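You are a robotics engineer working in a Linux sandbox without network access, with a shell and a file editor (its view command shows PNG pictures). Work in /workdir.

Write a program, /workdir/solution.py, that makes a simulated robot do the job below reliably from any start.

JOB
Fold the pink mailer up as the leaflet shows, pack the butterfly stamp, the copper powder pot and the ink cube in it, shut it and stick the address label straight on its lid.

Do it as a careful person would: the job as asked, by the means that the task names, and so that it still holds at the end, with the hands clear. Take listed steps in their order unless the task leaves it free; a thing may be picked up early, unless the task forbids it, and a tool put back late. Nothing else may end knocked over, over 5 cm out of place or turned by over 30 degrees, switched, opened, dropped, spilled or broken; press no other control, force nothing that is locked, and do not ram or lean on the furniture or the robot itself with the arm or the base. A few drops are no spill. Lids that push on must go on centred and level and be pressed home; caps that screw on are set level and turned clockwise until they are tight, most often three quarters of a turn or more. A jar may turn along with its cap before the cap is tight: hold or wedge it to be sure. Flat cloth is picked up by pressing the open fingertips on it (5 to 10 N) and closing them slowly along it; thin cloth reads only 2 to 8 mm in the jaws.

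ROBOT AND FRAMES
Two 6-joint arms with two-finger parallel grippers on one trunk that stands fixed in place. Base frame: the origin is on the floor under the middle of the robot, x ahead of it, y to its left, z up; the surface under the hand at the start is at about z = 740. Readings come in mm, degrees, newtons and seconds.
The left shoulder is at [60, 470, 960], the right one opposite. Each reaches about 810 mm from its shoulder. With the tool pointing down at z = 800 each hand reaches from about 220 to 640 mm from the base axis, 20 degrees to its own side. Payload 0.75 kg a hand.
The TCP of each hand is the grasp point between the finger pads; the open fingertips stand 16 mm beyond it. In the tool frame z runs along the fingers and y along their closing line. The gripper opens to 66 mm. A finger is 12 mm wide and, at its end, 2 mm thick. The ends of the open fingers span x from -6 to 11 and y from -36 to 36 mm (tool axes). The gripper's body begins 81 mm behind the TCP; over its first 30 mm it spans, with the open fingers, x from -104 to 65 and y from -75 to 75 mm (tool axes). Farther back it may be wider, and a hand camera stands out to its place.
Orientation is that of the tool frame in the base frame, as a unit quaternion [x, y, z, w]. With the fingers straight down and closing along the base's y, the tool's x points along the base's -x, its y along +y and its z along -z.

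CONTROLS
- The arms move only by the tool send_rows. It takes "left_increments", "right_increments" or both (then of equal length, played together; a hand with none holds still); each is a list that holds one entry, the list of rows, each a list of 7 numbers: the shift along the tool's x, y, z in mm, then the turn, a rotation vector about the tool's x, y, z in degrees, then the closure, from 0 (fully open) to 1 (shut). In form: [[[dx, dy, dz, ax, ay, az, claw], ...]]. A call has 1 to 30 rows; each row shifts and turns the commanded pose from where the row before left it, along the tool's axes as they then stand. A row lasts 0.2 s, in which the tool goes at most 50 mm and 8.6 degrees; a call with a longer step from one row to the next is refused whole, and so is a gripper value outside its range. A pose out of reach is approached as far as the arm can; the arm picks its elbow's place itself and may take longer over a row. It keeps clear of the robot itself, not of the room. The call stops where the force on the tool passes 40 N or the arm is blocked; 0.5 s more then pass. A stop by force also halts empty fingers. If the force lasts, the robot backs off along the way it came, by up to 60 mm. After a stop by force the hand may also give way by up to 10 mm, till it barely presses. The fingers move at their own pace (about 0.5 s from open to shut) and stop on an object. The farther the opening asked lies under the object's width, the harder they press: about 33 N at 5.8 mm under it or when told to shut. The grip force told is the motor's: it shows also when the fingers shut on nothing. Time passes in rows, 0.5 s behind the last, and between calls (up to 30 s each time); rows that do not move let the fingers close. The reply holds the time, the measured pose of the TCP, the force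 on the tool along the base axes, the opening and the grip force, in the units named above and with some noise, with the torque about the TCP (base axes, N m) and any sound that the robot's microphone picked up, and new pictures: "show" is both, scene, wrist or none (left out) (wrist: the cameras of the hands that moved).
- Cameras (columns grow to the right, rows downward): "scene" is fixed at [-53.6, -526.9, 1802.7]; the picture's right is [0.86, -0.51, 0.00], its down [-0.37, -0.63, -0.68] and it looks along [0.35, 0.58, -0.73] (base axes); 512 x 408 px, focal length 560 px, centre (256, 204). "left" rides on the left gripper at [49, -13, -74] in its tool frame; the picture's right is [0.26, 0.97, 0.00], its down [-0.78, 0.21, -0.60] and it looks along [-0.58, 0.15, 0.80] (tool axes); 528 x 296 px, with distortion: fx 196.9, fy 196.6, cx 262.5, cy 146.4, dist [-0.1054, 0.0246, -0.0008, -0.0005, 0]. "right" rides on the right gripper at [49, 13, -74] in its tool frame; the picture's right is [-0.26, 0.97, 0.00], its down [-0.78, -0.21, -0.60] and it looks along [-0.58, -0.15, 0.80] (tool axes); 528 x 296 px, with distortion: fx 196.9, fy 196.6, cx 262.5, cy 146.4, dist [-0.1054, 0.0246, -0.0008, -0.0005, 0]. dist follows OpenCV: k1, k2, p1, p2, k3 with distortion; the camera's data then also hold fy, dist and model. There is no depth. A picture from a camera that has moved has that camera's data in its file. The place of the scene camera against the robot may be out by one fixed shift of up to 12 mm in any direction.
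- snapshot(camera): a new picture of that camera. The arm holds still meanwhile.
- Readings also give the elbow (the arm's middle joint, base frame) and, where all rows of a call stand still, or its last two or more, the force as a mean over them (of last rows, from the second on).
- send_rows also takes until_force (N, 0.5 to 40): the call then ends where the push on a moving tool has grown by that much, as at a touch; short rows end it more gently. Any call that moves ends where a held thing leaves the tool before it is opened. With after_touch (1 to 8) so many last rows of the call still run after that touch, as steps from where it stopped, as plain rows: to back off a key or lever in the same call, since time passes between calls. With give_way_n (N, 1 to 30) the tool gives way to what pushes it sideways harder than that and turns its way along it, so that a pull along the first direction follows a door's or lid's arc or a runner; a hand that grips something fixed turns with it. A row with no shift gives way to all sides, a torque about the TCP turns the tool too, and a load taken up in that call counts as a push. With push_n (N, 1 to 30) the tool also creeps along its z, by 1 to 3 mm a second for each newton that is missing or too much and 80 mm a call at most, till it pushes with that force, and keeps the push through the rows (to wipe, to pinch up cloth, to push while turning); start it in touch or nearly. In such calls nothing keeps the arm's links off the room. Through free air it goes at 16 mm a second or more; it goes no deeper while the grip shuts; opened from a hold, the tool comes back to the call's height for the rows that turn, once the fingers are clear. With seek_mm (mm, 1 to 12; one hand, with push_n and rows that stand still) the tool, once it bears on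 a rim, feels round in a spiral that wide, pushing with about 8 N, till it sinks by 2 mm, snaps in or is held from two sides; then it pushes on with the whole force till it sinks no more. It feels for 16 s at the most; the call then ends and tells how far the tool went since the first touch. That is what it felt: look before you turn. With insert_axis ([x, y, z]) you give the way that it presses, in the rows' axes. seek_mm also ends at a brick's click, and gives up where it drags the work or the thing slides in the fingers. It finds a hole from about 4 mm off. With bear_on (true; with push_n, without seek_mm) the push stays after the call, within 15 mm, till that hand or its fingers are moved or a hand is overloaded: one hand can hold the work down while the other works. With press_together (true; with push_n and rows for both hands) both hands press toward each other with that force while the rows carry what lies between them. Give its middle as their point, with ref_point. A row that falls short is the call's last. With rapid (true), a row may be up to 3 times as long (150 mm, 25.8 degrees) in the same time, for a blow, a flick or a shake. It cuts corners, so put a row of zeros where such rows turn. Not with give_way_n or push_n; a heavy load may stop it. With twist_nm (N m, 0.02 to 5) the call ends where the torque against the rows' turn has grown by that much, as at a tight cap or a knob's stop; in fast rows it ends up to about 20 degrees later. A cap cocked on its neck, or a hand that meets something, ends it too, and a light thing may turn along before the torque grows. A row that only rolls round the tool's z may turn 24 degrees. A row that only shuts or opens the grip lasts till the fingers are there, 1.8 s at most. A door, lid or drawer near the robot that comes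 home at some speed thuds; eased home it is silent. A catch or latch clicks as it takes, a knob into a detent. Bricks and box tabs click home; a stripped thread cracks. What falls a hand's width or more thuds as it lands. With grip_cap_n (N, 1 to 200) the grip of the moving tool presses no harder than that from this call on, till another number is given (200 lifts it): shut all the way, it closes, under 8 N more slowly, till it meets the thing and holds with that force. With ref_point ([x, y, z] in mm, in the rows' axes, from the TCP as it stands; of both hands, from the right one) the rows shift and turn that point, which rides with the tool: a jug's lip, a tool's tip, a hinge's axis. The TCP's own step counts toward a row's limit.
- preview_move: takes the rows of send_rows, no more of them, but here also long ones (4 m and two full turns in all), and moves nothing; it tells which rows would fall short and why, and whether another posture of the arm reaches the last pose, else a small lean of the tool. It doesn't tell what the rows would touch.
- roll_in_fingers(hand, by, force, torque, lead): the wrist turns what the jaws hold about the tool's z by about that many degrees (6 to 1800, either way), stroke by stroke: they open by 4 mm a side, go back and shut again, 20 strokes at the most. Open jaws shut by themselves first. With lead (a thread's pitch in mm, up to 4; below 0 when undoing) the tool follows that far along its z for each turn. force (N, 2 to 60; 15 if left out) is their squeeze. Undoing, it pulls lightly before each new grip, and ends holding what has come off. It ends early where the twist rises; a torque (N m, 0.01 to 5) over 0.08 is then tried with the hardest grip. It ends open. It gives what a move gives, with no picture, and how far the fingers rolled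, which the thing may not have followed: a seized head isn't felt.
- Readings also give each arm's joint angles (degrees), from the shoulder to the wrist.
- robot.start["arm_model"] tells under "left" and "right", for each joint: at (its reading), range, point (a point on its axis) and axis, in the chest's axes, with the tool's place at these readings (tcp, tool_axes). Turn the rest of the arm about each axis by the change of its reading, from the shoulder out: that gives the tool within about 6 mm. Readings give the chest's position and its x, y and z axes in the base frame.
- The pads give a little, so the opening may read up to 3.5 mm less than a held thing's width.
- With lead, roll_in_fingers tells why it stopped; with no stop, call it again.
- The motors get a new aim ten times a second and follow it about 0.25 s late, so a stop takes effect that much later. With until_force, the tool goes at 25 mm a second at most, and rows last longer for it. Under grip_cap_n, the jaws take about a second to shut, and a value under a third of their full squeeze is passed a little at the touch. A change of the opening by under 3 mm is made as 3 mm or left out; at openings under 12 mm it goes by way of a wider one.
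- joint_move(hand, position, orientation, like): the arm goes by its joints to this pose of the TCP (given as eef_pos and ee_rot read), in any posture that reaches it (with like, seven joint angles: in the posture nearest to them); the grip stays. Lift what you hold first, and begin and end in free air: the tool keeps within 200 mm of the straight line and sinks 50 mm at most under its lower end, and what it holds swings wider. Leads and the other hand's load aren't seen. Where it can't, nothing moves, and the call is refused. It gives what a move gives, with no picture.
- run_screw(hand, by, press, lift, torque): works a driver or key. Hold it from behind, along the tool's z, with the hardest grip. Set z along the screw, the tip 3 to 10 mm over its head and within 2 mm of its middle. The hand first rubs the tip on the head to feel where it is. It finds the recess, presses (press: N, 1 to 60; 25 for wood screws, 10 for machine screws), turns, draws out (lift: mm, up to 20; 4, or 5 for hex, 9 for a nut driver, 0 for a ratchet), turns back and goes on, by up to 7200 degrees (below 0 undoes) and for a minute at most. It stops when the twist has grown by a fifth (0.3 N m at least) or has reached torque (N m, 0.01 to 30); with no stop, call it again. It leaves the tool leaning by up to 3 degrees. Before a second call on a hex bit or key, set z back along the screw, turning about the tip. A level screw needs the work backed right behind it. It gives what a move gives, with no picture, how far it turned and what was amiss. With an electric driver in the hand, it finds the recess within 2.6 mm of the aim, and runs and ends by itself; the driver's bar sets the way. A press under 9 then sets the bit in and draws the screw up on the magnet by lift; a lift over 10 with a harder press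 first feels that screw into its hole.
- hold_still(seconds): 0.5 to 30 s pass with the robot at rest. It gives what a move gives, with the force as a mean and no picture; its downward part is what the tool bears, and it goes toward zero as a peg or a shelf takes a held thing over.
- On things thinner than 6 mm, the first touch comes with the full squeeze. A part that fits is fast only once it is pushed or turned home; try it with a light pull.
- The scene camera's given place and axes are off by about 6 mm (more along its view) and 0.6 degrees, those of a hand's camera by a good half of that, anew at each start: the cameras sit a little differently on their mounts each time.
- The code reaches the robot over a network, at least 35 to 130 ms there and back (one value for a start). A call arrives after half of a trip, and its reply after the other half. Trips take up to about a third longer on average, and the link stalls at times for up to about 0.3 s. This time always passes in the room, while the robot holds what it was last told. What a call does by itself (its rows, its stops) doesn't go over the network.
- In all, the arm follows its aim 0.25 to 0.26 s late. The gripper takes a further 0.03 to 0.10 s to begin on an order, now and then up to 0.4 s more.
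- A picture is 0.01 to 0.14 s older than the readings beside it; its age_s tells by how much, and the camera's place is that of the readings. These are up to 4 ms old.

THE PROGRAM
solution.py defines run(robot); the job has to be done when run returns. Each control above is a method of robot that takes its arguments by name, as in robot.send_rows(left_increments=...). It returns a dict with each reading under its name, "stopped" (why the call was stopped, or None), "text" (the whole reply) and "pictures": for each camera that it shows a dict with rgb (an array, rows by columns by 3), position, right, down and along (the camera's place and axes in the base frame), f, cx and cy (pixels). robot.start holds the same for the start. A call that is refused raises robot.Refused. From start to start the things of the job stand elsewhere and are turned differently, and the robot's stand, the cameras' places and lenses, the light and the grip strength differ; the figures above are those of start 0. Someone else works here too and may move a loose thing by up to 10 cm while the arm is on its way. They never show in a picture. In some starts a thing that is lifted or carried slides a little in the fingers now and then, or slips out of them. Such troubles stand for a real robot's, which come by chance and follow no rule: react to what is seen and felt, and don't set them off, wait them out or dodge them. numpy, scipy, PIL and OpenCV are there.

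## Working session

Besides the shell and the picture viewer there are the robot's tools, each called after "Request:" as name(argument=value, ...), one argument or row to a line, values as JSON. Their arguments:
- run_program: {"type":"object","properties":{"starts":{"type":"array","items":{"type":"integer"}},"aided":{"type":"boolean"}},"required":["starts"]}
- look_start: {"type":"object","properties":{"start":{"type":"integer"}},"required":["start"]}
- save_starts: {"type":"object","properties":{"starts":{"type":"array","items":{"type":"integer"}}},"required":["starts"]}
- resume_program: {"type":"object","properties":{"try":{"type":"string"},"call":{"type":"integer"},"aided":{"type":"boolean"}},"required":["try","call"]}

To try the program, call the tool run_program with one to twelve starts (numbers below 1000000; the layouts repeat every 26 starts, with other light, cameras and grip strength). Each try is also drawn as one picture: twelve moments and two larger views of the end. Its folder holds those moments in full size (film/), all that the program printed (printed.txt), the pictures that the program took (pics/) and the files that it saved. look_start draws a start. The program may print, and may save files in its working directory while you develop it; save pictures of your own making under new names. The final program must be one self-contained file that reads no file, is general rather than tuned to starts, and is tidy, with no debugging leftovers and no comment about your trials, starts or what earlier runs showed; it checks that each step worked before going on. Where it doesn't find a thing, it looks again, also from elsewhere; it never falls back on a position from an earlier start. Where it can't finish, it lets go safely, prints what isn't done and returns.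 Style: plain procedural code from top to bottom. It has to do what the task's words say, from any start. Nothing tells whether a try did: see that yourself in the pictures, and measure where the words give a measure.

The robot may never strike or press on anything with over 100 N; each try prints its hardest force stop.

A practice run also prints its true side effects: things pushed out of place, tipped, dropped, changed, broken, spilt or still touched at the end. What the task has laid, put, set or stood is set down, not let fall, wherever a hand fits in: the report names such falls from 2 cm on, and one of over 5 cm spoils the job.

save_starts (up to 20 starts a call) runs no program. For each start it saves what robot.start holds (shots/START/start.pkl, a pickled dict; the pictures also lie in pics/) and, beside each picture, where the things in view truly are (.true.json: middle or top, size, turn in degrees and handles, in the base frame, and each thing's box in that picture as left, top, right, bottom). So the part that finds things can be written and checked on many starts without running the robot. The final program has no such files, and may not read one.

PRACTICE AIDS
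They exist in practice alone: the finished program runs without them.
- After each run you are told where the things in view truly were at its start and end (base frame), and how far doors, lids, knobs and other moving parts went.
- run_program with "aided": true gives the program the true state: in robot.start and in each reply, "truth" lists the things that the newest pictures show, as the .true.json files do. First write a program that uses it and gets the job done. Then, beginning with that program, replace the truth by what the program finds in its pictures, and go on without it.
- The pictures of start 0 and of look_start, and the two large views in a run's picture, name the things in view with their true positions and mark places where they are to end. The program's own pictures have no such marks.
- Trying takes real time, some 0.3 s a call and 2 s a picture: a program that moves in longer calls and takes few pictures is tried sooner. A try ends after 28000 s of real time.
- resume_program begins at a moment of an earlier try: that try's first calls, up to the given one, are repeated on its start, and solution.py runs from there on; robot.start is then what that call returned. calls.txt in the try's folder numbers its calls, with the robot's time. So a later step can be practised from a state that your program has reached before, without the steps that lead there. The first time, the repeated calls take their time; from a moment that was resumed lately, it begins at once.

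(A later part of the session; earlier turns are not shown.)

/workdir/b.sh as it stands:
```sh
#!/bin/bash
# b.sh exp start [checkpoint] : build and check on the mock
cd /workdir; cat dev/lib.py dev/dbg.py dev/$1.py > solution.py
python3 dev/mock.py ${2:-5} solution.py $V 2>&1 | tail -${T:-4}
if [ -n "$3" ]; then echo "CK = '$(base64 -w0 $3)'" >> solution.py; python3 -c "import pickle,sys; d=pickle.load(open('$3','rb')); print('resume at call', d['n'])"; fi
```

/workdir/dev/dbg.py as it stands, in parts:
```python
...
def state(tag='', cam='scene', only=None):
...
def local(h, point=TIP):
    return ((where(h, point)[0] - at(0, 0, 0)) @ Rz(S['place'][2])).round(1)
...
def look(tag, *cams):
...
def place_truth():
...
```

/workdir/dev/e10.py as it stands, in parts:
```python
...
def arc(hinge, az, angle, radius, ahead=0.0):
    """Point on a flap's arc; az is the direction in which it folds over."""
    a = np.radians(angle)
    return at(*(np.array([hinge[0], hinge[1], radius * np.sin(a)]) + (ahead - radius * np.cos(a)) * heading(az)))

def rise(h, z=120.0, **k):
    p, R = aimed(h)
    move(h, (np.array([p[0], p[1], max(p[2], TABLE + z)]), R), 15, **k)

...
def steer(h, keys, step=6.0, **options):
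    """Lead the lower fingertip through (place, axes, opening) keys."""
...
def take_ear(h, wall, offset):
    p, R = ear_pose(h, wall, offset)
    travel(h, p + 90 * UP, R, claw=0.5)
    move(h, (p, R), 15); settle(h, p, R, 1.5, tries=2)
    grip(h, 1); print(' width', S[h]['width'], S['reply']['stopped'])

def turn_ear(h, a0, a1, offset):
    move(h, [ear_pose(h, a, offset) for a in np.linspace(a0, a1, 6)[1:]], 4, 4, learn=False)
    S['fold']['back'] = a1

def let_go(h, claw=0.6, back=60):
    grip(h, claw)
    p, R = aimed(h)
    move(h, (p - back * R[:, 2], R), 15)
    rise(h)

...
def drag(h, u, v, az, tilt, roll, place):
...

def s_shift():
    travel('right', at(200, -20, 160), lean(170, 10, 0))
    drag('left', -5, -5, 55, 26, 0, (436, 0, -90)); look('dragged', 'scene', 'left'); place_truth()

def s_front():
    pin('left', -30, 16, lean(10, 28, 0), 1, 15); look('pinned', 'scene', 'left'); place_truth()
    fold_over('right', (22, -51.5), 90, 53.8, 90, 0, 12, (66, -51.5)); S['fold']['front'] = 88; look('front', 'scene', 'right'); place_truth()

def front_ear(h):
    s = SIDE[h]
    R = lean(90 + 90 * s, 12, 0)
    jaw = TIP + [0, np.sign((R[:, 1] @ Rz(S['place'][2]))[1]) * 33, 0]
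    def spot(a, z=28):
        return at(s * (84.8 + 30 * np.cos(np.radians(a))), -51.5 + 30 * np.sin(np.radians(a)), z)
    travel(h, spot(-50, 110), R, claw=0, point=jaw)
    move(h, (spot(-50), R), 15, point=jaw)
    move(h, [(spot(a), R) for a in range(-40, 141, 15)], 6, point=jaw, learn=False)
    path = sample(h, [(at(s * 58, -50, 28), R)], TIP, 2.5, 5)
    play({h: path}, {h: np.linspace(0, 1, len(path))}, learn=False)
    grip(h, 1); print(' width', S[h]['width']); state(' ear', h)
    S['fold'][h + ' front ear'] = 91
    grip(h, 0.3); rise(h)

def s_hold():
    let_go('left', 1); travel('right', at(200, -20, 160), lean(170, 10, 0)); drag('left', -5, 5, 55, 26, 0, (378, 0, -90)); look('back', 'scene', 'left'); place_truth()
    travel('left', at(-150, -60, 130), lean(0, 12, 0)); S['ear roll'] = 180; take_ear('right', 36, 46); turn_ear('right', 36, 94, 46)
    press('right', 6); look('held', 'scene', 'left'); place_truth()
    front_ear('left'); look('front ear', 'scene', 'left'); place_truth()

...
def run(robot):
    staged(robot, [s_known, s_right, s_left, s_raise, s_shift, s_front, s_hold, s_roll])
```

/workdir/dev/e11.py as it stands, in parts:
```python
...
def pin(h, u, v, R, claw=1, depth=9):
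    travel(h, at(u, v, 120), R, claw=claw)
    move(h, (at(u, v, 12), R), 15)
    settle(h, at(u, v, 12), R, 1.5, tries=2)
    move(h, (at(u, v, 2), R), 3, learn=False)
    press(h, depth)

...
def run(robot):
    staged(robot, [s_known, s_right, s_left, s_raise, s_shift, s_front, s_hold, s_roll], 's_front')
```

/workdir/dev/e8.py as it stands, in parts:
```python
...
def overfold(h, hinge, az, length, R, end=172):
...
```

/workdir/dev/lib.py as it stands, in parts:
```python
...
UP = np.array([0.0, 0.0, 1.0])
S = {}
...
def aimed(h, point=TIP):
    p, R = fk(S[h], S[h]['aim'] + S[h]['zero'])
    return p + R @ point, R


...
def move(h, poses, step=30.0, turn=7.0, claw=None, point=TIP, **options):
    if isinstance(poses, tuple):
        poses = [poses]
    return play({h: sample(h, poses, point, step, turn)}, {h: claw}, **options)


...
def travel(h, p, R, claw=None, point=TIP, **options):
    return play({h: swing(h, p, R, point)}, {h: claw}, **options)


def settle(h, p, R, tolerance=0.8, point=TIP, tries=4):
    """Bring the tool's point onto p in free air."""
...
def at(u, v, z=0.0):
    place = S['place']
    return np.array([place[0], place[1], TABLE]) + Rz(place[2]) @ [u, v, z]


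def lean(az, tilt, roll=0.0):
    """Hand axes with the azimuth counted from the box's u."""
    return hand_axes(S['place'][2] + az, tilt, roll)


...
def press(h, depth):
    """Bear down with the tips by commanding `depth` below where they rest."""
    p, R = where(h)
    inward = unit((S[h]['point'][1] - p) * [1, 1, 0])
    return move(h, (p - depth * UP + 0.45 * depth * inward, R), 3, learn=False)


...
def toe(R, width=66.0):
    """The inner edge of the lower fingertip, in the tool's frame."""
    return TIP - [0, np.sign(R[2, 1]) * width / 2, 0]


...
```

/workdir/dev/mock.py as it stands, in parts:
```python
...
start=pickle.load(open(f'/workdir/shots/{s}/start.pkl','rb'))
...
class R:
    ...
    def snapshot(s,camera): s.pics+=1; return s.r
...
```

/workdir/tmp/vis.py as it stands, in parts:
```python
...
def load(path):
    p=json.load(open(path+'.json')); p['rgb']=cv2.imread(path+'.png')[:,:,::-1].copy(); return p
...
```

Request:
resume_program(
  try="019_start5",
  call=94,
  aided=true,
)

```text
start 5: the program ran to its end; ended at 368 s after 129 calls; force stops 0; side effects: kit box is still touched; picture: runs/023_start5/film.png
truly, at the start (base frame, mm): pink mailer middle [389.0, 17.0, 741.0], turned -90.0 degrees; butterfly stamp middle [602.0, 315.0, 752.0], turned -46.0 degrees; pink mailer inside top [393.0, 17.0, 743.0], turned -90.0 degrees; copper powder pot middle [434.0, 269.0, 758.0], turned 44.0 degrees; ink cube middle [339.0, 267.0, 750.0], turned 86.0 degrees; address label middle [443.0, -284.0, 815.0], turned -119.0 degrees; pink mailer left inner wall middle [388.0, 190.0, 741.0], turned to 0.0 degrees (shut 90.0, open 0.0); pink mailer left wall top middle [388.0, 161.0, 741.0], turned to -0.0 degrees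 (shut 90.0, open 0.0); pink mailer left outer wall middle [388.0, 132.0, 741.0], turned to -0.0 degrees (shut 90.0, open 0.0); pink mailer left back ear middle [465.0, 124.0, 741.0], turned to 0.0 degrees (shut 90.0, open 0.0); pink mailer left front ear middle [312.0, 123.0, 741.0], turned to -0.0 degrees (shut 90.0, open 0.0); pink mailer front wall middle [311.0, 16.0, 741.0], turned to 0.0 degrees (shut 90.0, open 0.0); pink mailer right front ear middle [313.0, -91.0, 741.0], turned to -0.0 degrees (shut 90.0, open 0.0); pink mailer left lid wing middle [543.0, 114.0, 741.0], turned to 0.0 degrees (shut 90.0, open 0.0); pink mailer right outer wall middle [390.0, -98.0, 741.0], turned to -0.0 degrees (shut 90.0, open 0.0); pink mailer right wall top middle [390.0, -128.0, 741.0], turned to -0.0 degrees (shut 90.0, open 0.0)
truly, at the end (base frame, mm): pink mailer middle [440.0, 0.0, 741.0], turned -84.0 degrees; butterfly stamp middle [602.0, 315.0, 752.0], turned -46.0 degrees; pink mailer inside top [444.0, 1.0, 743.0], turned -84.0 degrees; copper powder pot middle [439.0, 278.0, 758.0], turned 45.0 degrees; ink cube middle [339.0, 267.0, 750.0], turned 86.0 degrees; address label middle [443.0, -284.0, 815.0], turned -119.0 degrees; pink mailer front wall middle [362.0, -7.0, 742.0], turned to 0.0 degrees (shut 90.0, open 0.0); pink mailer back wall middle [513.0, 8.0, 757.0], turned to 35.1 degrees (shut 90.0, open 0.0); pink mailer right front ear middle [374.0, -114.0, 742.0], turned to 0.8 degrees (shut 90.0, open 0.0); pink mailer left back ear middle [490.0, 91.0, 774.0], turned to 89.7 degrees (shut 90.0, open 0.0); pink mailer left outer wall middle [428.0, 115.0, 742.0], turned to 0.3 degrees (shut 90.0, open 0.0); pink mailer left front ear middle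 [353.0, 99.0, 742.0], turned to 0.8 degrees (shut 90.0, open 0.0); pink mailer right outer wall middle [451.0, -114.0, 742.0], turned to 0.1 degrees (shut 90.0, open 0.0); pink mailer right back ear middle [507.0, -79.0, 774.0], turned to 88.5 degrees (shut 90.0, open 0.0); pink mailer lid middle [575.0, 14.0, 800.0], turned to -0.3 degrees (shut 90.0, open 0.0); pink mailer right wall top middle [454.0, -144.0, 742.0], turned to 9.8 degrees (shut 90.0, open 0.0)
truly, parts that move: pink mailer left inner wall turns from 90 (shut) to 0 (open) degrees: 0 at the start, 0 to 83.5 on the way, 83.5 at the end; pink mailer left wall top turns from 90 (shut) to 0 (open) degrees: -0 at the start, -0 to 9.8 on the way, 9.8 at the end; pink mailer left outer wall turns from 90 (shut) to 0 (open) degrees: -0 at the start, -0 to 0.4 on the way, 0.3 at the end; pink mailer left back ear turns from 90 (shut) to 0 (open) degrees: 0 at the start, 0 to 89.7 on the way, 89.7 at the end; pink mailer left front ear turns from 90 (shut) to 0 (open) degrees: -0 at the start, -0 to 0.8 on the way, 0.8 at the end; pink mailer front wall turns from 90 (shut) to 0 (open) degrees: 0 at the start, 0 to 5.5 on the way, 0 at the end; pink mailer right front ear turns from 90 (shut) to 0 (open) degrees: -0 at the start, -0 to 0.8 on the way, 0.8 at the end; pink mailer left lid wing turns from 90 (shut) to 0 (open) degrees: 0 at the start, 0 to 0 on the way, 0 at the end
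TRY 8 0 -5 10 [  24.4 -103.5    1. ] [(np.float64(2.8), [2.6]), (np.float64(4.7), [3.5]), (np.float64(13.4), [0.9])]
TRY 2 0 -3 10 [  26.2 -103.2    1.7] [(np.float64(4.0), [2.9]), (np.float64(7.0), [1.3]), (np.float64(11.8), [1.3])]
TRY -4 0 -3 10 [  27.5 -106.4    0.7] [(np.float64(3.2), [2.5]), (np.float64(5.4), [3.2]), (np.float64(12.9), [0.6])]
[279s] pulled [430.0, 0.0, 741.0] y-87.0 t0 B=35 Lbe=90 Rfe=1 Lin=84 Rbe=88
TRY 2 15 -3 10 [  24.1 -102.5    1.8] [(np.float64(3.9), [2.1]), (np.float64(7.8), [1.3]), (np.float64(12.9), [1.3])]
TRY 8 15 -3 10 [  25.3 -103.2    1.4] [(np.float64(1.9), [1.0]), (np.float64(8.9), [1.0]), (np.float64(13.7), [1.0])]
TRY 8 -10 -3 10 [  25.7 -106.3    1.2] [(np.float64(3.7), [1.0]), (np.float64(7.9), [0.9]), (np.float64(13.4), [0.9])]
TRY 14 15 -3 10 [  25.4 -103.4    1.8] [(np.float64(2.0), [0.9]), (np.float64(4.9), [3.5]), (np.float64(13.8), [0.9])]
TRY 8 0 -3 7 [  26.1 -104.3    1.4] [(np.float64(2.6), [2.4]), (np.float64(6.4), [5.5]), (np.float64(13.5), [0.7])]
TRY 2 0 -5 14 [  24.2 -100.7    2.5] [(np.float64(2.2), [0.1]), (np.float64(2.2), [0.1]), (np.float64(2.1), [0.1])]
== s_front done, call 223
```

```bash
cd /workdir
python3 - <<'E'
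s=open('dev/e10.py').read()
a=s.index("def s_shift():"); b=s.index("def front_ear")
s=s[:a]+'''def s_shift():
    travel('right', at(200, -20, 160), lean(170, 10, 0))
    drag('left', -5, -5, 55, 22, 0, (384, 0, -90)); look('dragged', 'scene', 'left'); place_truth()

def s_front():
    R = lean(40, 28, 0)
    travel('left', at(-25, 98, 130), R, claw=1); move('left', (at(-25, 98, 55), R), 15); settle('left', at(-25, 98, 55), R, 1.5, tries=2)
    move('left', (at(-25, 100, 24), R), 3); look('rocked %s' % local('left'), 'scene', 'left')
    S['fold']['back'] = 22
    h, hinge, az, length = 'right', (52, -51.5), 90, 53.8
    R = lean(az + 10, 38, 90); T = toe(R)
    travel(h, at(52, -135, 110), R, claw=0, point=T); move(h, [(at(52, -135, 16), R), (at(52, -110, 8), R), (at(52, -82, 8), R)], 8, point=T); look('under', 'scene', h)
    move('left', (at(-25, 98, 60), aimed('left')[1]), 4); look('let down', 'scene', h)
    S['fold']['back'] = 36
    R = lean(8, 30, 0)
    move('left', [(at(-45, 10, 60), R)], 15); move('left', (at(-45, 10, 2), R), 3, learn=False); press('left', 18); look('pinned', 'scene', h)
    keys = [(arc(hinge, az, a, 38, 0) + 2 * UP, lean(az + 10 * max(0, 1 - a / 90), max(12, 38 - a / 4), 90), max(20, 66 - a / 2.5)) for a in np.linspace(20, 180, 11)]
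    steer(h, keys[:4], learn=False); state('60', h); steer(h, keys[4:], learn=False); state('over', h)
    steer(h, [(arc(hinge, az, a, 38 + (180 - a) / 4), lean(az, 12, 90), 20) for a in np.linspace(165, 90, 6)], 8, learn=False)
    rise(h); S['fold']['front'] = 88; look('front', 'scene', 'right'); place_truth()

'''+s[b:]
a=s.index("def s_hold():"); b=s.index("    press('right', 6)")
s=s[:a]+'''def s_hold():
    let_go('left', 1); travel('left', at(-150, -60, 130), lean(0, 12, 0)); S['ear roll'] = 180; take_ear('right', 36, 46); look('taken', 'scene', 'right'); turn_ear('right', 36, 94, 46)
'''+s[b:]
s=s.replace("s_front, s_hold, s_roll])","s_front, s_hold, s_roll], 's_hold')")
open('dev/e10.py','w').write(s)
E
T=14 ./b.sh e10 5 runs/017_start5/ck_s_raise.pkl
```

```text
  File "solution.py", line 825, in run
    staged(robot, [s_known, s_right, s_left, s_raise, s_shift, s_front, s_hold, s_roll], 's_hold')
    ~~~~~~^^^^^^^^^^^^^^^^^^^^^^^^^^^^^^^^^^^^^^^^^^^^^^^^^^^^^^^^^^^^^^^^^^^^^^^^^^^^^^^^^^^^^^^^
  File "solution.py", line 612, in staged
    f()
    ~^^
  File "solution.py", line 776, in s_front
    steer(h, keys[:4], learn=False); state('60', h); steer(h, keys[4:], learn=False); state('over', h)
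    ~~~~~^^^^^^^^^^^^^^^^^^^^^^^^^^
  File "solution.py", line 663, in steer
    leg = sample(h, [pose], TIP, min(step, 8), 5)
  File "solution.py", line 153, in sample
    raise Failed('the %s hand cannot reach %s' % (h, np.round(ps[i])))
sol.Failed: the right hand cannot reach [324. -50. 777.]
resume at call 84
```

```bash
cd /workdir && sed -i "s/raise Failed('the %s hand cannot reach %s' % (h, np.round(ps\[i\])))/raise Failed('the %s hand cannot reach %s %s' % (h, np.round(ps[i]), np.degrees(q).round()))/" dev/lib.py && T=1 ./b.sh e10 5; python3 -c "
import pickle; s=pickle.load(open('shots/5/start.pkl','rb')); print(s['arm_model']['right'])"
```

```text
sol.Failed: the right hand cannot reach [324. -50. 777.] [  68.   35.   99.  -42.   40. -175.]
{'at': [62.29, 29.02, 0.0, 50.8, -0.02, 101.01, 62.2], 'range': [[-175.0, 175.0], [-104.0, 70.0], [0.0, 0.0], [2.0, 178.0], [-175.0, 175.0], [-105.0, 126.0], [-175.0, 175.0]], 'point': [[60.0, -470.0, -48.1], [60.0, -470.0, 0.0], [60.0, -470.0, 0.0], [151.9, -295.1, 233.5], [243.4, -120.8, 268.8], [289.2, -33.6, 286.5], [288.5, -35.0, 181.8]], 'axis': [[0.0, 0.0, 1.0], [-0.8853, 0.465, 0.0], [0.0, 0.0, 0.0], [-0.8853, 0.465, 0.0], [0.4577, 0.8714, 0.1768], [-0.8853, 0.465, -0.0003], [-0.0064, -0.0129, -0.9999]], 'slides': [False, False, False, False, False, False, False], 'tcp': [288.0, -36.2, 86.8], 'tool_axes': [[-1.0, -0.0006, 0.0057], [-0.0007, 0.9999, -0.0129], [-0.0056, -0.0129, -0.9999]]}
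```

```bash
cd /workdir && sed -i "s/R = lean(az + 10, 38, 90)/R = lean(az + 25, 38, 90)/; s/lean(az + 10 \* max(0, 1 - a \/ 90), max/lean(az + 25 * max(0, 1 - a \/ 150), max/" dev/e10.py && T=14 ./b.sh e10 5 runs/017_start5/ck_s_raise.pkl
```

```text
    f()
    ~^^
  File "solution.py", line 770, in s_front
    travel(h, at(52, -135, 110), R, claw=0, point=T); move(h, [(at(52, -135, 16), R), (at(52, -110, 8), R), (at(52, -82, 8), R)], 8, point=T); look('under', 'scene', h)
    ~~~~~~^^^^^^^^^^^^^^^^^^^^^^^^^^^^^^^^^^^^^^^^^^
  File "solution.py", line 268, in travel
    return play({h: swing(h, p, R, point)}, {h: claw}, **options)
                    ~~~~~^^^^^^^^^^^^^^^^
  File "solution.py", line 255, in swing
    q0, q1 = arm['aim'] + arm['zero'], posture(h, p, R, point) + arm['zero']
                                       ~~~~~~~^^^^^^^^^^^^^^^^
  File "solution.py", line 248, in posture
    raise Failed('the %s hand cannot reach %s %s' % (h, np.round(p), np.degrees(q)))
sol.Failed: the right hand cannot reach [249. -52. 850.] [ 75.7  17.5 111.2 -52.1  37.1 179.6]
resume at call 84
```

```bash
cd /workdir && python3 - <<'E'
s=open('dev/e10.py').read()
a=s.index("    R = lean(az + 25, 38, 90)"); b=s.index("    move('left', (at(-25, 98, 60)")
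s=s[:a]+'''    R = lean(az + 40, 42, 0)
    travel(h, at(62, -114, 110), R, claw=1); move(h, [(at(62, -114, 14), R), (at(48, -84, 10), R)], 8); look('under', 'scene', h)
'''+s[b:]
a=s.index("    keys = [(arc(hinge, az, a, 38, 0)"); b=s.index("    rise(h); S['fold']['front'] = 88")
s=s[:a]+'''    hinge = (48, -51.5)
    keys = [(arc(hinge, az, a, 36, 0) + 4 * UP, lean(az + 40, max(18, 42 - a / 5), 0)) for a in np.linspace(20, 180, 11)]
    move(h, keys[:4], 6, learn=False); state('60', h); move(h, keys[4:], 6, learn=False); state('over %s' % local(h), h)
    move(h, [(arc(hinge, az, a, 36 + (180 - a) / 4), keys[-1][1]) for a in np.linspace(165, 90, 6)], 8, learn=False)
'''+s[b:]
s=s.replace("(384, 0, -90)","(390, 0, -90)")
open('dev/e10.py','w').write(s)
E
T=14 ./b.sh e10 5 runs/017_start5/ck_s_raise.pkl
```

```text
CLOSE 73 left {'lid': -2, 'left back ear': 2} ['move', 's_front']
CLOSE 75 right {'platform': -14} ['move', 's_front']
CLOSE 78 left {'left inner': -1} ['move', 's_front']
CLOSE 79 left {'left outer': 1, 'left inner': -9} ['move', 'press', 's_front']
CLOSE 81 right {'other': 7} ['move', 's_front']
CLOSE 82 right {'other': 10} ['move', 's_front']
CLOSE 84 left {'left front ear': 2, 'left outer': 1, 'left inner': -9} ['grip', 'let_go', 's_hold']
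CLOSE 85 left {'left inner': -12} ['move', 'let_go', 's_hold']
CLOSE 91 right {'right back ear': 1} ['grip', 'take_ear', 's_hold']
CLOSE 92 right {'table': 11, 'front': 1, 'right front ear': 3} ['move', 'turn_ear', 's_hold']
CLOSE 93 right {'table': 5, 'front': -4, 'right front ear': -3} ['move', 'press', 's_hold']
CLOSE 97 left {'front': 2} ['front_ear', 's_hold']
CLOSE 98 left {'front': 2} ['grip', 'front_ear', 's_hold']
calls 100 pics 35 t 272
resume at call 84
```

```bash
cd /workdir && python3 - <<'E'
s=open('dev/e10.py').read()
s=s.replace("travel(h, at(62, -114, 110), R, claw=1); move(h, [(at(62, -114, 14), R), (at(48, -84, 10), R)], 8)","R0 = lean(az + 45, 22, 0); travel(h, at(62, -114, 110), R0, claw=1); move(h, [(at(62, -114, 12), R0), (at(56, -98, 10), lean(az + 45, 32, 0)), (at(48, -84, 10), R)], 8)")
open('dev/e10.py','w').write(s)
E
T=14 ./b.sh e10 5 runs/017_start5/ck_s_raise.pkl | grep -i plat
```

```text
CLOSE 75 right {'platform': 7} ['move', 's_front']
```

Request:
resume_program(
  try="017_start5",
  call=84,
  aided=true,
)

```text
start 5: the program crashed; ended at 260 s after 40 calls; force stops 0; side effects: none; picture: runs/024_start5/film.png
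truly, at the start (base frame, mm): pink mailer middle [389.0, 17.0, 741.0], turned -90.0 degrees; butterfly stamp middle [602.0, 315.0, 752.0], turned -46.0 degrees; pink mailer inside top [393.0, 17.0, 743.0], turned -90.0 degrees; copper powder pot middle [434.0, 269.0, 758.0], turned 44.0 degrees; ink cube middle [339.0, 267.0, 750.0], turned 86.0 degrees; address label middle [443.0, -284.0, 815.0], turned -119.0 degrees; pink mailer left inner wall middle [388.0, 190.0, 741.0], turned to 0.0 degrees (shut 90.0, open 0.0); pink mailer left wall top middle [388.0, 161.0, 741.0], turned to -0.0 degrees (shut 90.0, open 0.0); pink mailer left outer wall middle [388.0, 132.0, 741.0], turned to -0.0 degrees (shut 90.0, open 0.0); pink mailer left back ear middle [465.0, 124.0, 741.0], turned to 0.0 degrees (shut 90.0, open 0.0); pink mailer left front ear middle [312.0, 123.0, 741.0], turned to -0.0 degrees (shut 90.0, open 0.0); pink mailer front wall middle [311.0, 16.0, 741.0], turned to 0.0 degrees (shut 90.0, open 0.0); pink mailer right front ear middle [313.0, -91.0, 741.0], turned to -0.0 degrees (shut 90.0, open 0.0); pink mailer left lid wing middle [543.0, 114.0, 741.0], turned to 0.0 degrees (shut 90.0, open 0.0); pink mailer right outer wall middle [390.0, -98.0, 741.0], turned to -0.0 degrees (shut 90.0, open 0.0); pink mailer right wall top middle [390.0, -128.0, 741.0], turned to -0.0 degrees (shut 90.0, open 0.0)
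truly, at the end (base frame, mm): pink mailer middle [410.0, 12.0, 741.0], turned -85.0 degrees; butterfly stamp middle [602.0, 315.0, 752.0], turned -46.0 degrees; pink mailer inside top [414.0, 13.0, 743.0], turned -85.0 degrees; copper powder pot middle [439.0, 278.0, 758.0], turned 45.0 degrees; ink cube middle [339.0, 267.0, 750.0], turned 86.0 degrees; address label middle [443.0, -284.0, 815.0], turned -119.0 degrees; pink mailer left inner wall middle [396.0, 158.0, 769.0], turned to 83.5 degrees (shut 90.0, open 0.0); pink mailer front wall middle [333.0, 5.0, 742.0], turned to 1.1 degrees (shut 90.0, open 0.0); pink mailer right front ear middle [344.0, -102.0, 742.0], turned to 0.8 degrees (shut 90.0, open 0.0); pink mailer left front ear middle [324.0, 112.0, 742.0], turned to 0.8 degrees (shut 90.0, open 0.0); pink mailer left wall top middle [396.0, 156.0, 743.0], turned to 9.8 degrees (shut 90.0, open 0.0); pink mailer right inner wall middle [424.0, -134.0, 769.0], turned to 83.5 degrees (shut 90.0, open 0.0); pink mailer left outer wall middle [399.0, 127.0, 742.0], turned to 0.7 degrees (shut 90.0, open 0.0); pink mailer right outer wall middle [421.0, -102.0, 742.0], turned to 0.3 degrees (shut 90.0, open 0.0); pink mailer right back ear middle [476.0, -67.0, 774.0], turned to 88.5 degrees (shut 90.0, open 0.0); pink mailer left back ear middle [460.0, 102.0, 774.0], turned to 89.7 degrees (shut 90.0, open 0.0)
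truly, parts that move: pink mailer left inner wall turns from 90 (shut) to 0 (open) degrees: 0 at the start, 0 to 83.5 on the way, 83.5 at the end; pink mailer left wall top turns from 90 (shut) to 0 (open) degrees: -0 at the start, -0 to 9.8 on the way, 9.8 at the end; pink mailer left outer wall turns from 90 (shut) to 0 (open) degrees: -0 at the start, -0 to 0.7 on the way, 0.7 at the end; pink mailer left back ear turns from 90 (shut) to 0 (open) degrees: 0 at the start, 0 to 89.7 on the way, 89.7 at the end; pink mailer left front ear turns from 90 (shut) to 0 (open) degrees: -0 at the start, -0 to 0.8 on the way, 0.8 at the end; pink mailer front wall turns from 90 (shut) to 0 (open) degrees: 0 at the start, 0 to 2.9 on the way, 1.1 at the end; pink mailer right front ear turns from 90 (shut) to 0 (open) degrees: -0 at the start, -0 to 0.8 on the way, 0.8 at the end; pink mailer left lid wing turns from 90 (shut) to 0 (open) degrees: 0 at the start, 0 to 0 on the way, 0 at the end
[213s] dragged [394.0, 6.0, 741.0] y-89.0 t0 B=36 F=1 Lbe=90 Rbe=88 Rin=84 Lin=84 Rfe=1 Rtop=10
== s_shift done, call 94
[222s] rocked [-25.2 101.2  25.3] [396.0, 6.0, 757.0] y-89.0 t17 B=36 Lbe=90 Rbe=88 Rin=84 Lin=84 Ltop=10
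[230s] under [409.0, 10.0, 755.0] y-87.0 t15 B=36 F=1 Rfe=1 Lbe=90 Rbe=88
[233s] let down [409.0, 10.0, 755.0] y-87.0 t15 B=36 F=1 Rfe=1 Lbe=90 Rbe=88
[242s] pinned [411.0, 8.0, 741.0] y-84.0 t0 F=1 Lout=1 Lbe=90 Rfe=1 B=36 Lfe=1 Lin=84 Rbe=88 Ltop=10
[244s] 60 [411.0, 8.0, 741.0] y-84.0 t0 F=1 Lout=1 Lbe=90 Rfe=1 B=36 Lfe=1 Lin=84 Ltop=10 Rin=84 Rtop=10
[247s] over [ 49.7 -10.7   5.7] [411.0, 8.0, 741.0] y-84.0 t0 F=1 Lout=1 Lbe=90 Rfe=1 B=36 Lfe=1 Rbe=88 Lin=84 Ltop=10 Rin=84
[253s] front [411.0, 8.0, 741.0] y-84.0 t0 Lout=1 Lbe=90 B=36 F=1 Lfe=1 Lin=84 Ltop=10 Rfe=1 Rbe=88
== s_front done, call 120
Traceback (most recent call last):
  File "solution.py", line 826, in run
    staged(robot, [s_known, s_right, s_left, s_raise, s_shift, s_front, s_hold, s_roll], 's_hold')
    ~~~~~~^^^^^^^^^^^^^^^^^^^^^^^^^^^^^^^^^^^^^^^^^^^^^^^^^^^^^^^^^^^^^^^^^^^^^^^^^^^^^^^^^^^^^^^^
  File "solution.py", line 612, in staged
    f()
    ~^^
  File "solution.py", line 797, in s_hold
    let_go('left', 1); travel('left', at(-150, -60, 130), lean(0, 12, 0)); S['ear roll'] = 180; take_ear('right', 36, 46); look('taken', 'scene', 'right'); turn_ear('right', 36, 94, 46)
                                                                                                ~~~~~~~~^^^^^^^^^^^^^^^^^
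  File "solution.py", line 720, in take_ear
    travel(h, p + 90 * UP, R, claw=0.5)
    ~~~~~~^^^^^^^^^^^^^^^^^^^^^^^^^^^^^
  File "solution.py", line 268, in travel
    return play({h: swing(h, p, R, point)}, {h: claw}, **options)
                    ~~~~~^^^^^^^^^^^^^^^^
  File "solution.py", line 255, in swing
    q0, q1 = arm['aim'] + arm['zero'], posture(h, p, R, point) + arm['zero']
                                       ~~~~~~~^^^^^^^^^^^^^^^^
  File "solution.py", line 248, in posture
    raise Failed('the %s hand cannot reach %s %s' % (h, np.round(p), np.degrees(q)))
<run_path>.Failed: the right hand cannot reach [481. -72. 863.] [  41.5   61.8   22.9    5.8  102.9 -143.5]
```

```bash
cd /workdir && ls runs/024_start5/*.pkl && python3 - <<'E'
s=open('dev/e10.py').read()
a=s.index("def s_front():"); b=s.index("def front_ear")
s=s[:a]+'''def s_front():
    h, hinge, az, length = 'right', (50, -51.5), 90, 53.8
    pin('left', -35, 0, lean(0, 28, 0), 1, 20)
    for tilt, zc, pre in ((8, -2, 7), (8, -6, 7), (8, -12, 7), (8, -22, 7), (8, -12, 4), (20, -12, 5)):
        look(None, 'scene', 'left'); place_truth()
        if S['place'][0] > 390:
            p, R = aimed('left'); move('left', (p - [S['place'][0] - 368, 0, 0], R), 3, learn=False); move('left', (aimed('left')[0] + [8, 0, 0], R), 3, learn=False); look('pulled', 'scene', 'left'); place_truth()
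        R = lean(az, tilt, 90)
        T = toe(R) - [0, 0, -zc]
        p = arc(hinge, az, 0, length + 12)
        travel(h, p + 50 * UP, R, claw=0, point=T)
        move(h, (p, R), 8, point=T); settle(h, p, R, 1.5, point=T, tries=2)
        move(h, [(arc(hinge, az, 0, length, pre), R)], 2, learn=False, point=T); t = local(h, T)
        out = []
        for a in (8, 14):
            move(h, [(arc(hinge, az, a, length, pre), R)], 2, learn=False, point=T)
            r = S['robot'].snapshot(camera=h); out.append((float(local(h, T)[2]), [x['now'] for x in r.get('truth', []) if x['name'].endswith('front wall')]))
        print('TRY', tilt, zc, pre, t, out)
        move(h, [(arc(hinge, az, 10, length + 14), R), (p + 50 * UP, R)], 8, point=T)

'''+s[b:]
s=s.replace("], 's_hold')","], 's_front')")
open('dev/e11.py','w').write(s)
E
T=6 ./b.sh e11 5 runs/024_start5/ck_s_shift.pkl
```

```text
runs/024_start5/ck_s_front.pkl
runs/024_start5/ck_s_shift.pkl
  File "solution.py", line 255, in swing
    q0, q1 = arm['aim'] + arm['zero'], posture(h, p, R, point) + arm['zero']
                                       ~~~~~~~^^^^^^^^^^^^^^^^
  File "solution.py", line 248, in posture
    raise Failed('the %s hand cannot reach %s %s' % (h, np.round(p), np.degrees(q)))
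sol.Failed: the right hand cannot reach [273. -50. 790.] [ 67.3  33.4  94.7 -25.6  46.8 174.1]
resume at call 94
```

Request:
resume_program(
  try="024_start5",
  call=94,
  aided=true,
)

```text
start 5: the program crashed; ended at 281 s after 48 calls; force stops 1, the hardest at 46 N; side effects: kit box is still touched; picture: runs/025_start5/film.png
truly, at the start (base frame, mm): pink mailer middle [389.0, 17.0, 741.0], turned -90.0 degrees; butterfly stamp middle [602.0, 315.0, 752.0], turned -46.0 degrees; pink mailer inside top [393.0, 17.0, 743.0], turned -90.0 degrees; copper powder pot middle [434.0, 269.0, 758.0], turned 44.0 degrees; ink cube middle [339.0, 267.0, 750.0], turned 86.0 degrees; address label middle [443.0, -284.0, 815.0], turned -119.0 degrees; pink mailer left inner wall middle [388.0, 190.0, 741.0], turned to 0.0 degrees (shut 90.0, open 0.0); pink mailer left wall top middle [388.0, 161.0, 741.0], turned to -0.0 degrees (shut 90.0, open 0.0); pink mailer left outer wall middle [388.0, 132.0, 741.0], turned to -0.0 degrees (shut 90.0, open 0.0); pink mailer left back ear middle [465.0, 124.0, 741.0], turned to 0.0 degrees (shut 90.0, open 0.0); pink mailer left front ear middle [312.0, 123.0, 741.0], turned to -0.0 degrees (shut 90.0, open 0.0); pink mailer front wall middle [311.0, 16.0, 741.0], turned to 0.0 degrees (shut 90.0, open 0.0); pink mailer right front ear middle [313.0, -91.0, 741.0], turned to -0.0 degrees (shut 90.0, open 0.0); pink mailer left lid wing middle [543.0, 114.0, 741.0], turned to 0.0 degrees (shut 90.0, open 0.0); pink mailer right outer wall middle [390.0, -98.0, 741.0], turned to -0.0 degrees (shut 90.0, open 0.0); pink mailer right wall top middle [390.0, -128.0, 741.0], turned to -0.0 degrees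 (shut 90.0, open 0.0)
truly, at the end (base frame, mm): pink mailer middle [384.0, 5.0, 741.0], turned -87.0 degrees; butterfly stamp middle [602.0, 315.0, 752.0], turned -46.0 degrees; pink mailer inside top [388.0, 5.0, 743.0], turned -87.0 degrees; copper powder pot middle [439.0, 278.0, 758.0], turned 45.0 degrees; ink cube middle [339.0, 267.0, 750.0], turned 86.0 degrees; address label middle [443.0, -284.0, 815.0], turned -119.0 degrees; pink mailer front wall middle [306.0, 1.0, 742.0], turned to 0.9 degrees (shut 90.0, open 0.0); pink mailer right front ear middle [313.0, -106.0, 742.0], turned to 0.8 degrees (shut 90.0, open 0.0); pink mailer left back ear middle [439.0, 93.0, 774.0], turned to 89.7 degrees (shut 90.0, open 0.0); pink mailer left outer wall middle [378.0, 119.0, 742.0], turned to 0.4 degrees (shut 90.0, open 0.0); pink mailer back wall middle [457.0, 8.0, 757.0], turned to 35.3 degrees (shut 90.0, open 0.0); pink mailer left front ear middle [302.0, 108.0, 742.0], turned to 0.8 degrees (shut 90.0, open 0.0); pink mailer right outer wall middle [390.0, -110.0, 742.0], turned to 0.5 degrees (shut 90.0, open 0.0); pink mailer left inner wall middle [377.0, 151.0, 769.0], turned to 83.5 degrees (shut 90.0, open 0.0); pink mailer right wall top middle [391.0, -140.0, 743.0], turned to 9.9 degrees (shut 90.0, open 0.0); pink mailer right inner wall middle [391.0, -141.0, 769.0], turned to 83.5 degrees (shut 90.0, open 0.0)
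truly, parts that move: pink mailer left inner wall turns from 90 (shut) to 0 (open) degrees: 0 at the start, 0 to 83.5 on the way, 83.5 at the end; pink mailer left wall top turns from 90 (shut) to 0 (open) degrees: -0 at the start, -0 to 9.8 on the way, 9.8 at the end; pink mailer left outer wall turns from 90 (shut) to 0 (open) degrees: -0 at the start, -0 to 0.5 on the way, 0.4 at the end; pink mailer left back ear turns from 90 (shut) to 0 (open) degrees: 0 at the start, 0 to 89.7 on the way, 89.7 at the end; pink mailer left front ear turns from 90 (shut) to 0 (open) degrees: -0 at the start, -0 to 0.8 on the way, 0.8 at the end; pink mailer front wall turns from 90 (shut) to 0 (open) degrees: 0 at the start, 0 to 4.9 on the way, 0.9 at the end; pink mailer right front ear turns from 90 (shut) to 0 (open) degrees: -0 at the start, -0 to 0.8 on the way, 0.8 at the end; pink mailer left lid wing turns from 90 (shut) to 0 (open) degrees: 0 at the start, 0 to 0 on the way, 0 at the end
[229s] pulled [379.0, 5.0, 741.0] y-88.0 t0 Lbe=90 B=35 F=1 Ltop=10 Lin=84 Rbe=88 Rin=84 Lfe=1
TRY 8 -2 7 [  48.8 -102.3   -0.3] [(2.0, [2.2]), (5.7, [4.9])]
TRY 8 -6 7 [  48.8 -102.8    1. ] [(2.3, [2.3]), (5.3, [4.5])]
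TRY 8 -12 7 [  42.  -105.     6.4] [(6.9, [1.0]), (7.2, [1.1])]
STOP stopped in row 5 (right hand): the force on the tool passed its limit at 46 N (the readings are from after the stop); the commanded pose is now the measured one
Traceback (most recent call last):
  File "solution.py", line 828, in run
    staged(robot, [s_known, s_right, s_left, s_raise, s_shift, s_front, s_hold, s_roll], 's_front')
    ~~~~~~^^^^^^^^^^^^^^^^^^^^^^^^^^^^^^^^^^^^^^^^^^^^^^^^^^^^^^^^^^^^^^^^^^^^^^^^^^^^^^^^^^^^^^^^^
  File "solution.py", line 612, in staged
    f()
    ~^^
  File "solution.py", line 774, in s_front
    move(h, (p, R), 8, point=T); settle(h, p, R, 1.5, point=T, tries=2)
                                 ~~~~~~^^^^^^^^^^^^^^^^^^^^^^^^^^^^^^^^
  File "solution.py", line 280, in settle
    move(h, (p, R), 4, 2, point=point)
    ~~~~^^^^^^^^^^^^^^^^^^^^^^^^^^^^^^
  File "solution.py", line 235, in move
    return play({h: sample(h, poses, point, step, turn)}, {h: claw}, **options)
  File "solution.py", line 217, in play
    raise Failed(reply['stopped'])
<run_path>.Failed: stopped in row 5 (right hand): the force on the tool passed its limit at 46 N (the readings are from after the stop); the commanded pose is now the measured one
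```

```bash
cd /workdir && python3 - <<'E'
s=open('dev/e10.py').read()
a=s.index("    R = lean(az + 40, 42, 0)"); b=s.index("    rise(h); S['fold']['front'] = 88")
s=s[:a]+'''    R = lean(az + 15, 36, -90); T = toe(R)
    R0 = lean(az + 15, 20, -90); travel(h, at(58, -112, 110), R0, claw=1 - 56 / 66, point=toe(R, 56))
    steer(h, [(at(58, -112, 45), R0, 56), (at(58, -112, 8), lean(az + 15, 26, -90), 66), (at(54, -86, 7), R, 66)], 8); look('under', 'scene', h)
    move('left', (at(-25, 98, 60), aimed('left')[1]), 4); look('let down', 'scene', h)
    S['fold']['back'] = 36
    R = lean(25, 30, 0)
    move('left', [(at(-40, 10, 60), R)], 15); move('left', (at(-40, 10, 2), R), 3, learn=False); press('left', 18); look('pinned', 'scene', h)
    hinge = (54, -51.5)
    keys = [(arc(hinge, az, a, 36, 0) + 2 * UP, lean(az + 15 + a / 4, max(18, 38 - a / 5), -90), max(10, 66 - a / 2.5)) for a in np.linspace(20, 180, 11)]
    steer(h, keys[:4], learn=False); state('60', h); steer(h, keys[4:], learn=False); state('over %s' % local(h), h)
    move(h, [(arc(hinge, az, a, 36 + (180 - a) / 4), keys[-1][1]) for a in np.linspace(165, 90, 6)], 8, learn=False)
'''+s[b:]
s=s.replace("at(-25, 100, 24)","at(-25, 100, 28)")
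s=s.replace("look('front', 'scene', 'right'); place_truth()","""look('front', 'scene', 'right'); place_truth()
    p, R = aimed('left'); move('left', (p + [364 - S['place'][0], -10 - S['place'][1], 0], R), 3, learn=False); look('pulled', 'scene', 'right'); place_truth()""")
open('dev/e10.py','w').write(s)
E
T=14 ./b.sh e10 5 runs/024_start5/ck_s_shift.pkl
```

```text
CLOSE 29 right {'right inner': -4} ['move', 'press', 'pin', 'flaps', 's_left']
CLOSE 51 left {'left back ear': -4} ['grip', 'take_ear', 's_raise']
CLOSE 55 right {'right back ear': 2} ['grip', 'take_ear', 's_raise']
CLOSE 73 left {'lid': 1} ['move', 's_front']
CLOSE 75 right {'platform': 3} ['steer', 's_front']
CLOSE 84 left {'front': -17, 'left front ear': -14} ['move', 's_front']
CLOSE 85 left {'front': -17} ['grip', 'let_go', 's_hold']
CLOSE 86 left {'front': -16, 'left front ear': 2} ['move', 'let_go', 's_hold']
CLOSE 91 right {'right back ear': 1} ['grip', 'take_ear', 's_hold']
CLOSE 92 right {'table': 11, 'front': 1, 'right front ear': 3} ['move', 'turn_ear', 's_hold']
CLOSE 93 right {'table': 5, 'front': -4, 'right front ear': -3} ['move', 'press', 's_hold']
CLOSE 97 left {'front': 2} ['front_ear', 's_hold']
CLOSE 98 left {'front': 2} ['grip', 'front_ear', 's_hold']
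calls 100 pics 37 t 268
resume at call 94
```

Request:
resume_program(
  try="024_start5",
  call=94,
  aided=true,
)

```text
start 5: the program crashed; ended at 266 s after 33 calls; force stops 0; side effects: none; picture: runs/026_start5/film.png
truly, at the start (base frame, mm): pink mailer middle [389.0, 17.0, 741.0], turned -90.0 degrees; butterfly stamp middle [602.0, 315.0, 752.0], turned -46.0 degrees; pink mailer inside top [393.0, 17.0, 743.0], turned -90.0 degrees; copper powder pot middle [434.0, 269.0, 758.0], turned 44.0 degrees; ink cube middle [339.0, 267.0, 750.0], turned 86.0 degrees; address label middle [443.0, -284.0, 815.0], turned -119.0 degrees; pink mailer left inner wall middle [388.0, 190.0, 741.0], turned to 0.0 degrees (shut 90.0, open 0.0); pink mailer left wall top middle [388.0, 161.0, 741.0], turned to -0.0 degrees (shut 90.0, open 0.0); pink mailer left outer wall middle [388.0, 132.0, 741.0], turned to -0.0 degrees (shut 90.0, open 0.0); pink mailer left back ear middle [465.0, 124.0, 741.0], turned to 0.0 degrees (shut 90.0, open 0.0); pink mailer left front ear middle [312.0, 123.0, 741.0], turned to -0.0 degrees (shut 90.0, open 0.0); pink mailer front wall middle [311.0, 16.0, 741.0], turned to 0.0 degrees (shut 90.0, open 0.0); pink mailer right front ear middle [313.0, -91.0, 741.0], turned to -0.0 degrees (shut 90.0, open 0.0); pink mailer left lid wing middle [543.0, 114.0, 741.0], turned to 0.0 degrees (shut 90.0, open 0.0); pink mailer right outer wall middle [390.0, -98.0, 741.0], turned to -0.0 degrees (shut 90.0, open 0.0); pink mailer right wall top middle [390.0, -128.0, 741.0], turned to -0.0 degrees (shut 90.0, open 0.0)
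truly, at the end (base frame, mm): pink mailer middle [421.0, 17.0, 741.0], turned -51.0 degrees; butterfly stamp middle [602.0, 315.0, 752.0], turned -46.0 degrees; pink mailer inside top [424.0, 20.0, 743.0], turned -51.0 degrees; copper powder pot middle [439.0, 278.0, 758.0], turned 45.0 degrees; ink cube middle [339.0, 267.0, 750.0], turned 86.0 degrees; address label middle [443.0, -284.0, 815.0], turned -119.0 degrees; pink mailer front wall middle [362.0, -30.0, 750.0], turned to 18.0 degrees (shut 90.0, open 0.0); pink mailer left inner wall middle [330.0, 132.0, 769.0], turned to 83.3 degrees (shut 90.0, open 0.0); pink mailer left front ear middle [296.0, 54.0, 750.0], turned to 0.7 degrees (shut 90.0, open 0.0); pink mailer left wall top middle [331.0, 131.0, 743.0], turned to 9.7 degrees (shut 90.0, open 0.0); pink mailer left outer wall middle [350.0, 107.0, 742.0], turned to 1.0 degrees (shut 90.0, open 0.0); pink mailer right front ear middle [429.0, -113.0, 750.0], turned to 0.8 degrees (shut 90.0, open 0.0); pink mailer left back ear middle [414.0, 121.0, 774.0], turned to 89.7 degrees (shut 90.0, open 0.0); pink mailer right outer wall middle [493.0, -72.0, 742.0], turned to 0.3 degrees (shut 90.0, open 0.0); pink mailer right inner wall middle [513.0, -97.0, 769.0], turned to 83.4 degrees (shut 90.0, open 0.0); pink mailer right back ear middle [521.0, -13.0, 774.0], turned to 88.5 degrees (shut 90.0, open 0.0)
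truly, parts that move: pink mailer left inner wall turns from 90 (shut) to 0 (open) degrees: 0 at the start, 0 to 83.5 on the way, 83.3 at the end; pink mailer left wall top turns from 90 (shut) to 0 (open) degrees: -0 at the start, -0 to 9.8 on the way, 9.7 at the end; pink mailer left outer wall turns from 90 (shut) to 0 (open) degrees: -0 at the start, -0 to 1.1 on the way, 1 at the end; pink mailer left back ear turns from 90 (shut) to 0 (open) degrees: 0 at the start, 0 to 89.7 on the way, 89.7 at the end; pink mailer left front ear turns from 90 (shut) to 0 (open) degrees: -0 at the start, -0 to 0.8 on the way, 0.7 at the end; pink mailer front wall turns from 90 (shut) to 0 (open) degrees: 0 at the start, 0 to 26.9 on the way, 18 at the end; pink mailer right front ear turns from 90 (shut) to 0 (open) degrees: -0 at the start, -0 to 0.8 on the way, 0.8 at the end; pink mailer left lid wing turns from 90 (shut) to 0 (open) degrees: 0 at the start, 0 to 0 on the way, 0 at the end
cked [-24.9 100.8  28.6] [395.0, 6.0, 753.0] y-89.0 t13 B=36 Lbe=90 Rbe=88 Rin=84 Lin=84
[228s] under [395.0, 6.0, 754.0] y-89.0 t13 B=36 F=1 Rfe=1 Lbe=90 Rbe=88 Rtop=10
[230s] let down [395.0, 6.0, 751.0] y-89.0 t10 F=1 Rfe=1 B=36 Lbe=90 Rbe=88 Rtop=10
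[239s] pinned [402.0, 3.0, 743.0] y-85.0 t2 F=9 Lbe=90 Rfe=1 Lout=1 B=36 Lin=84 Ltop=10 Lfe=1 Rin=84
[242s] 60 [410.0, 3.0, 745.0] y-80.0 t4 F=23 Lbe=90 Lout=1 Rfe=1 B=36 Lfe=1 Lin=84 Ltop=10 Rbe=88
[246s] over [48.  -5.5 17.9] [443.0, 33.0, 741.0] y-49.0 t0 F=27 Lout=1 Lbe=90 Rfe=1 B=36 Lfe=1 Lin=83 Rbe=88
STOP stopped in row 10 (right hand): the held thing left the tool; the commanded pose is now the measured one
[253s] front [427.0, 19.0, 741.0] y-52.0 t0 F=19 Lbe=90 B=36 Lfe=1 Lin=83 Rbe=88 Rfe=1 Rtop=10 Lout=1 Ltop=10
[258s] pulled [421.0, 17.0, 741.0] y-51.0 t0 F=18 Lfe=1 Lout=1 Lin=83 Ltop=10 Lbe=90 B=36 Rfe=1 Rbe=88
== s_front done, call 123
Traceback (most recent call last):
  File "solution.py", line 828, in run
    staged(robot, [s_known, s_right, s_left, s_raise, s_shift, s_front, s_hold, s_roll], 's_hold')
    ~~~~~~^^^^^^^^^^^^^^^^^^^^^^^^^^^^^^^^^^^^^^^^^^^^^^^^^^^^^^^^^^^^^^^^^^^^^^^^^^^^^^^^^^^^^^^^
  File "solution.py", line 612, in staged
    f()
    ~^^
  File "solution.py", line 799, in s_hold
    let_go('left', 1); travel('left', at(-150, -60, 130), lean(0, 12, 0)); S['ear roll'] = 180; take_ear('right', 36, 46); look('taken', 'scene', 'right'); turn_ear('right', 36, 94, 46)
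                                                                                                ~~~~~~~~^^^^^^^^^^^^^^^^^
  File "solution.py", line 720, in take_ear
    travel(h, p + 90 * UP, R, claw=0.5)
    ~~~~~~^^^^^^^^^^^^^^^^^^^^^^^^^^^^^
  File "solution.py", line 268, in travel
    return play({h: swing(h, p, R, point)}, {h: claw}, **options)
                    ~~~~~^^^^^^^^^^^^^^^^
  File "solution.py", line 255, in swing
    q0, q1 = arm['aim'] + arm['zero'], posture(h, p, R, point) + arm['zero']
                                       ~~~~~~~^^^^^^^^^^^^^^^^
  File "solution.py", line 248, in posture
    raise Failed('the %s hand cannot reach %s %s' % (h, np.round(p), np.degrees(q)))
<run_path>.Failed: the right hand cannot reach [522. -13. 863.] [  44.4   61.6   22.9    0.9  102.7 -174.2]
```

```bash
cd /workdir
python3 - <<'E'
s=open('dev/e10.py').read()
a=s.index("    R = lean(az + 15, 36, -90)"); b=s.index("    rise(h); S['fold']['front'] = 88")
s=s[:a]+'''    R = lean(az + 15, 36, -90); T = toe(R)
    R0 = lean(az + 15, 20, -90); travel(h, at(26, -112, 110), R0, claw=1 - 56 / 66, point=toe(R, 56))
    steer(h, [(at(26, -112, 45), R0, 56), (at(26, -112, 8), lean(az + 15, 26, -90), 66), (at(22, -84, 7), R, 66)], 8); look('under', 'scene', h)
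    move('left', (at(-25, 98, 60), aimed('left')[1]), 4)
    S['fold']['back'] = 36
    R = lean(10, 35, -90)
    move('left', [(at(2, 12, 60), R)], 15); move('left', (at(2, 12, 2), R), 3, learn=False); press('left', 27); look('pinned %s %s' % (local('left'), S['reply']['left_wrist_force']), 'scene', h)
    hinge = (16, -51.5)
    keys = [(arc(hinge, az, a, min(42, 34 + a / 8), 0) + 2 * UP, lean(az + 15 + a / 4, max(28, 38 - a / 5), -90), max(10, 66 - a / 2.5)) for a in np.linspace(20, 180, 11)]
    for k in (0, 3, 6, 9):
        steer(h, keys[k:k + 3], learn=False); state('fold %s' % local(h, toe(R, S[h]['width'])), h)
    move(h, [(arc(hinge, az, a, 42 + (180 - a) / 4), keys[-1][1]) for a in np.linspace(165, 90, 6)], 8, learn=False)
'''+s[b:]
s=s.replace("R = lean(40, 28, 0)","R = lean(30, 30, -90)")
open('dev/e10.py','w').write(s)
E
T=14 ./b.sh e10 5 runs/024_start5/ck_s_shift.pkl
```

```text
CLOSE 75 right {'platform': 3} ['steer', 's_front']
CLOSE 78 left {'other': 12} ['move', 's_front']
CLOSE 79 left {'table': 5, 'left back ear': -17, 'left inner': 2} ['move', 'press', 's_front']
CLOSE 83 right {'other': 10} ['steer', 's_front']
CLOSE 86 left {'front': -12, 'left front ear': -12, 'left back ear': -7} ['move', 's_front']
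CLOSE 87 left {'front': -12, 'left front ear': -12, 'left back ear': -5} ['grip', 'let_go', 's_hold']
CLOSE 88 left {'front': -10, 'left front ear': -10, 'left back ear': -6, 'left inner': 0} ['move', 'let_go', 's_hold']
CLOSE 89 left {'front': 2} ['move', 'rise', 'let_go', 's_hold']
CLOSE 93 right {'right back ear': 1} ['grip', 'take_ear', 's_hold']
CLOSE 94 right {'table': 11, 'front': 1, 'right front ear': 3} ['move', 'turn_ear', 's_hold']
CLOSE 95 right {'table': 5, 'front': -4, 'right front ear': -3} ['move', 'press', 's_hold']
CLOSE 99 left {'front': 2} ['front_ear', 's_hold']
CLOSE 100 left {'front': 2} ['grip', 'front_ear', 's_hold']
calls 102 pics 37 t 275
resume at call 94
```

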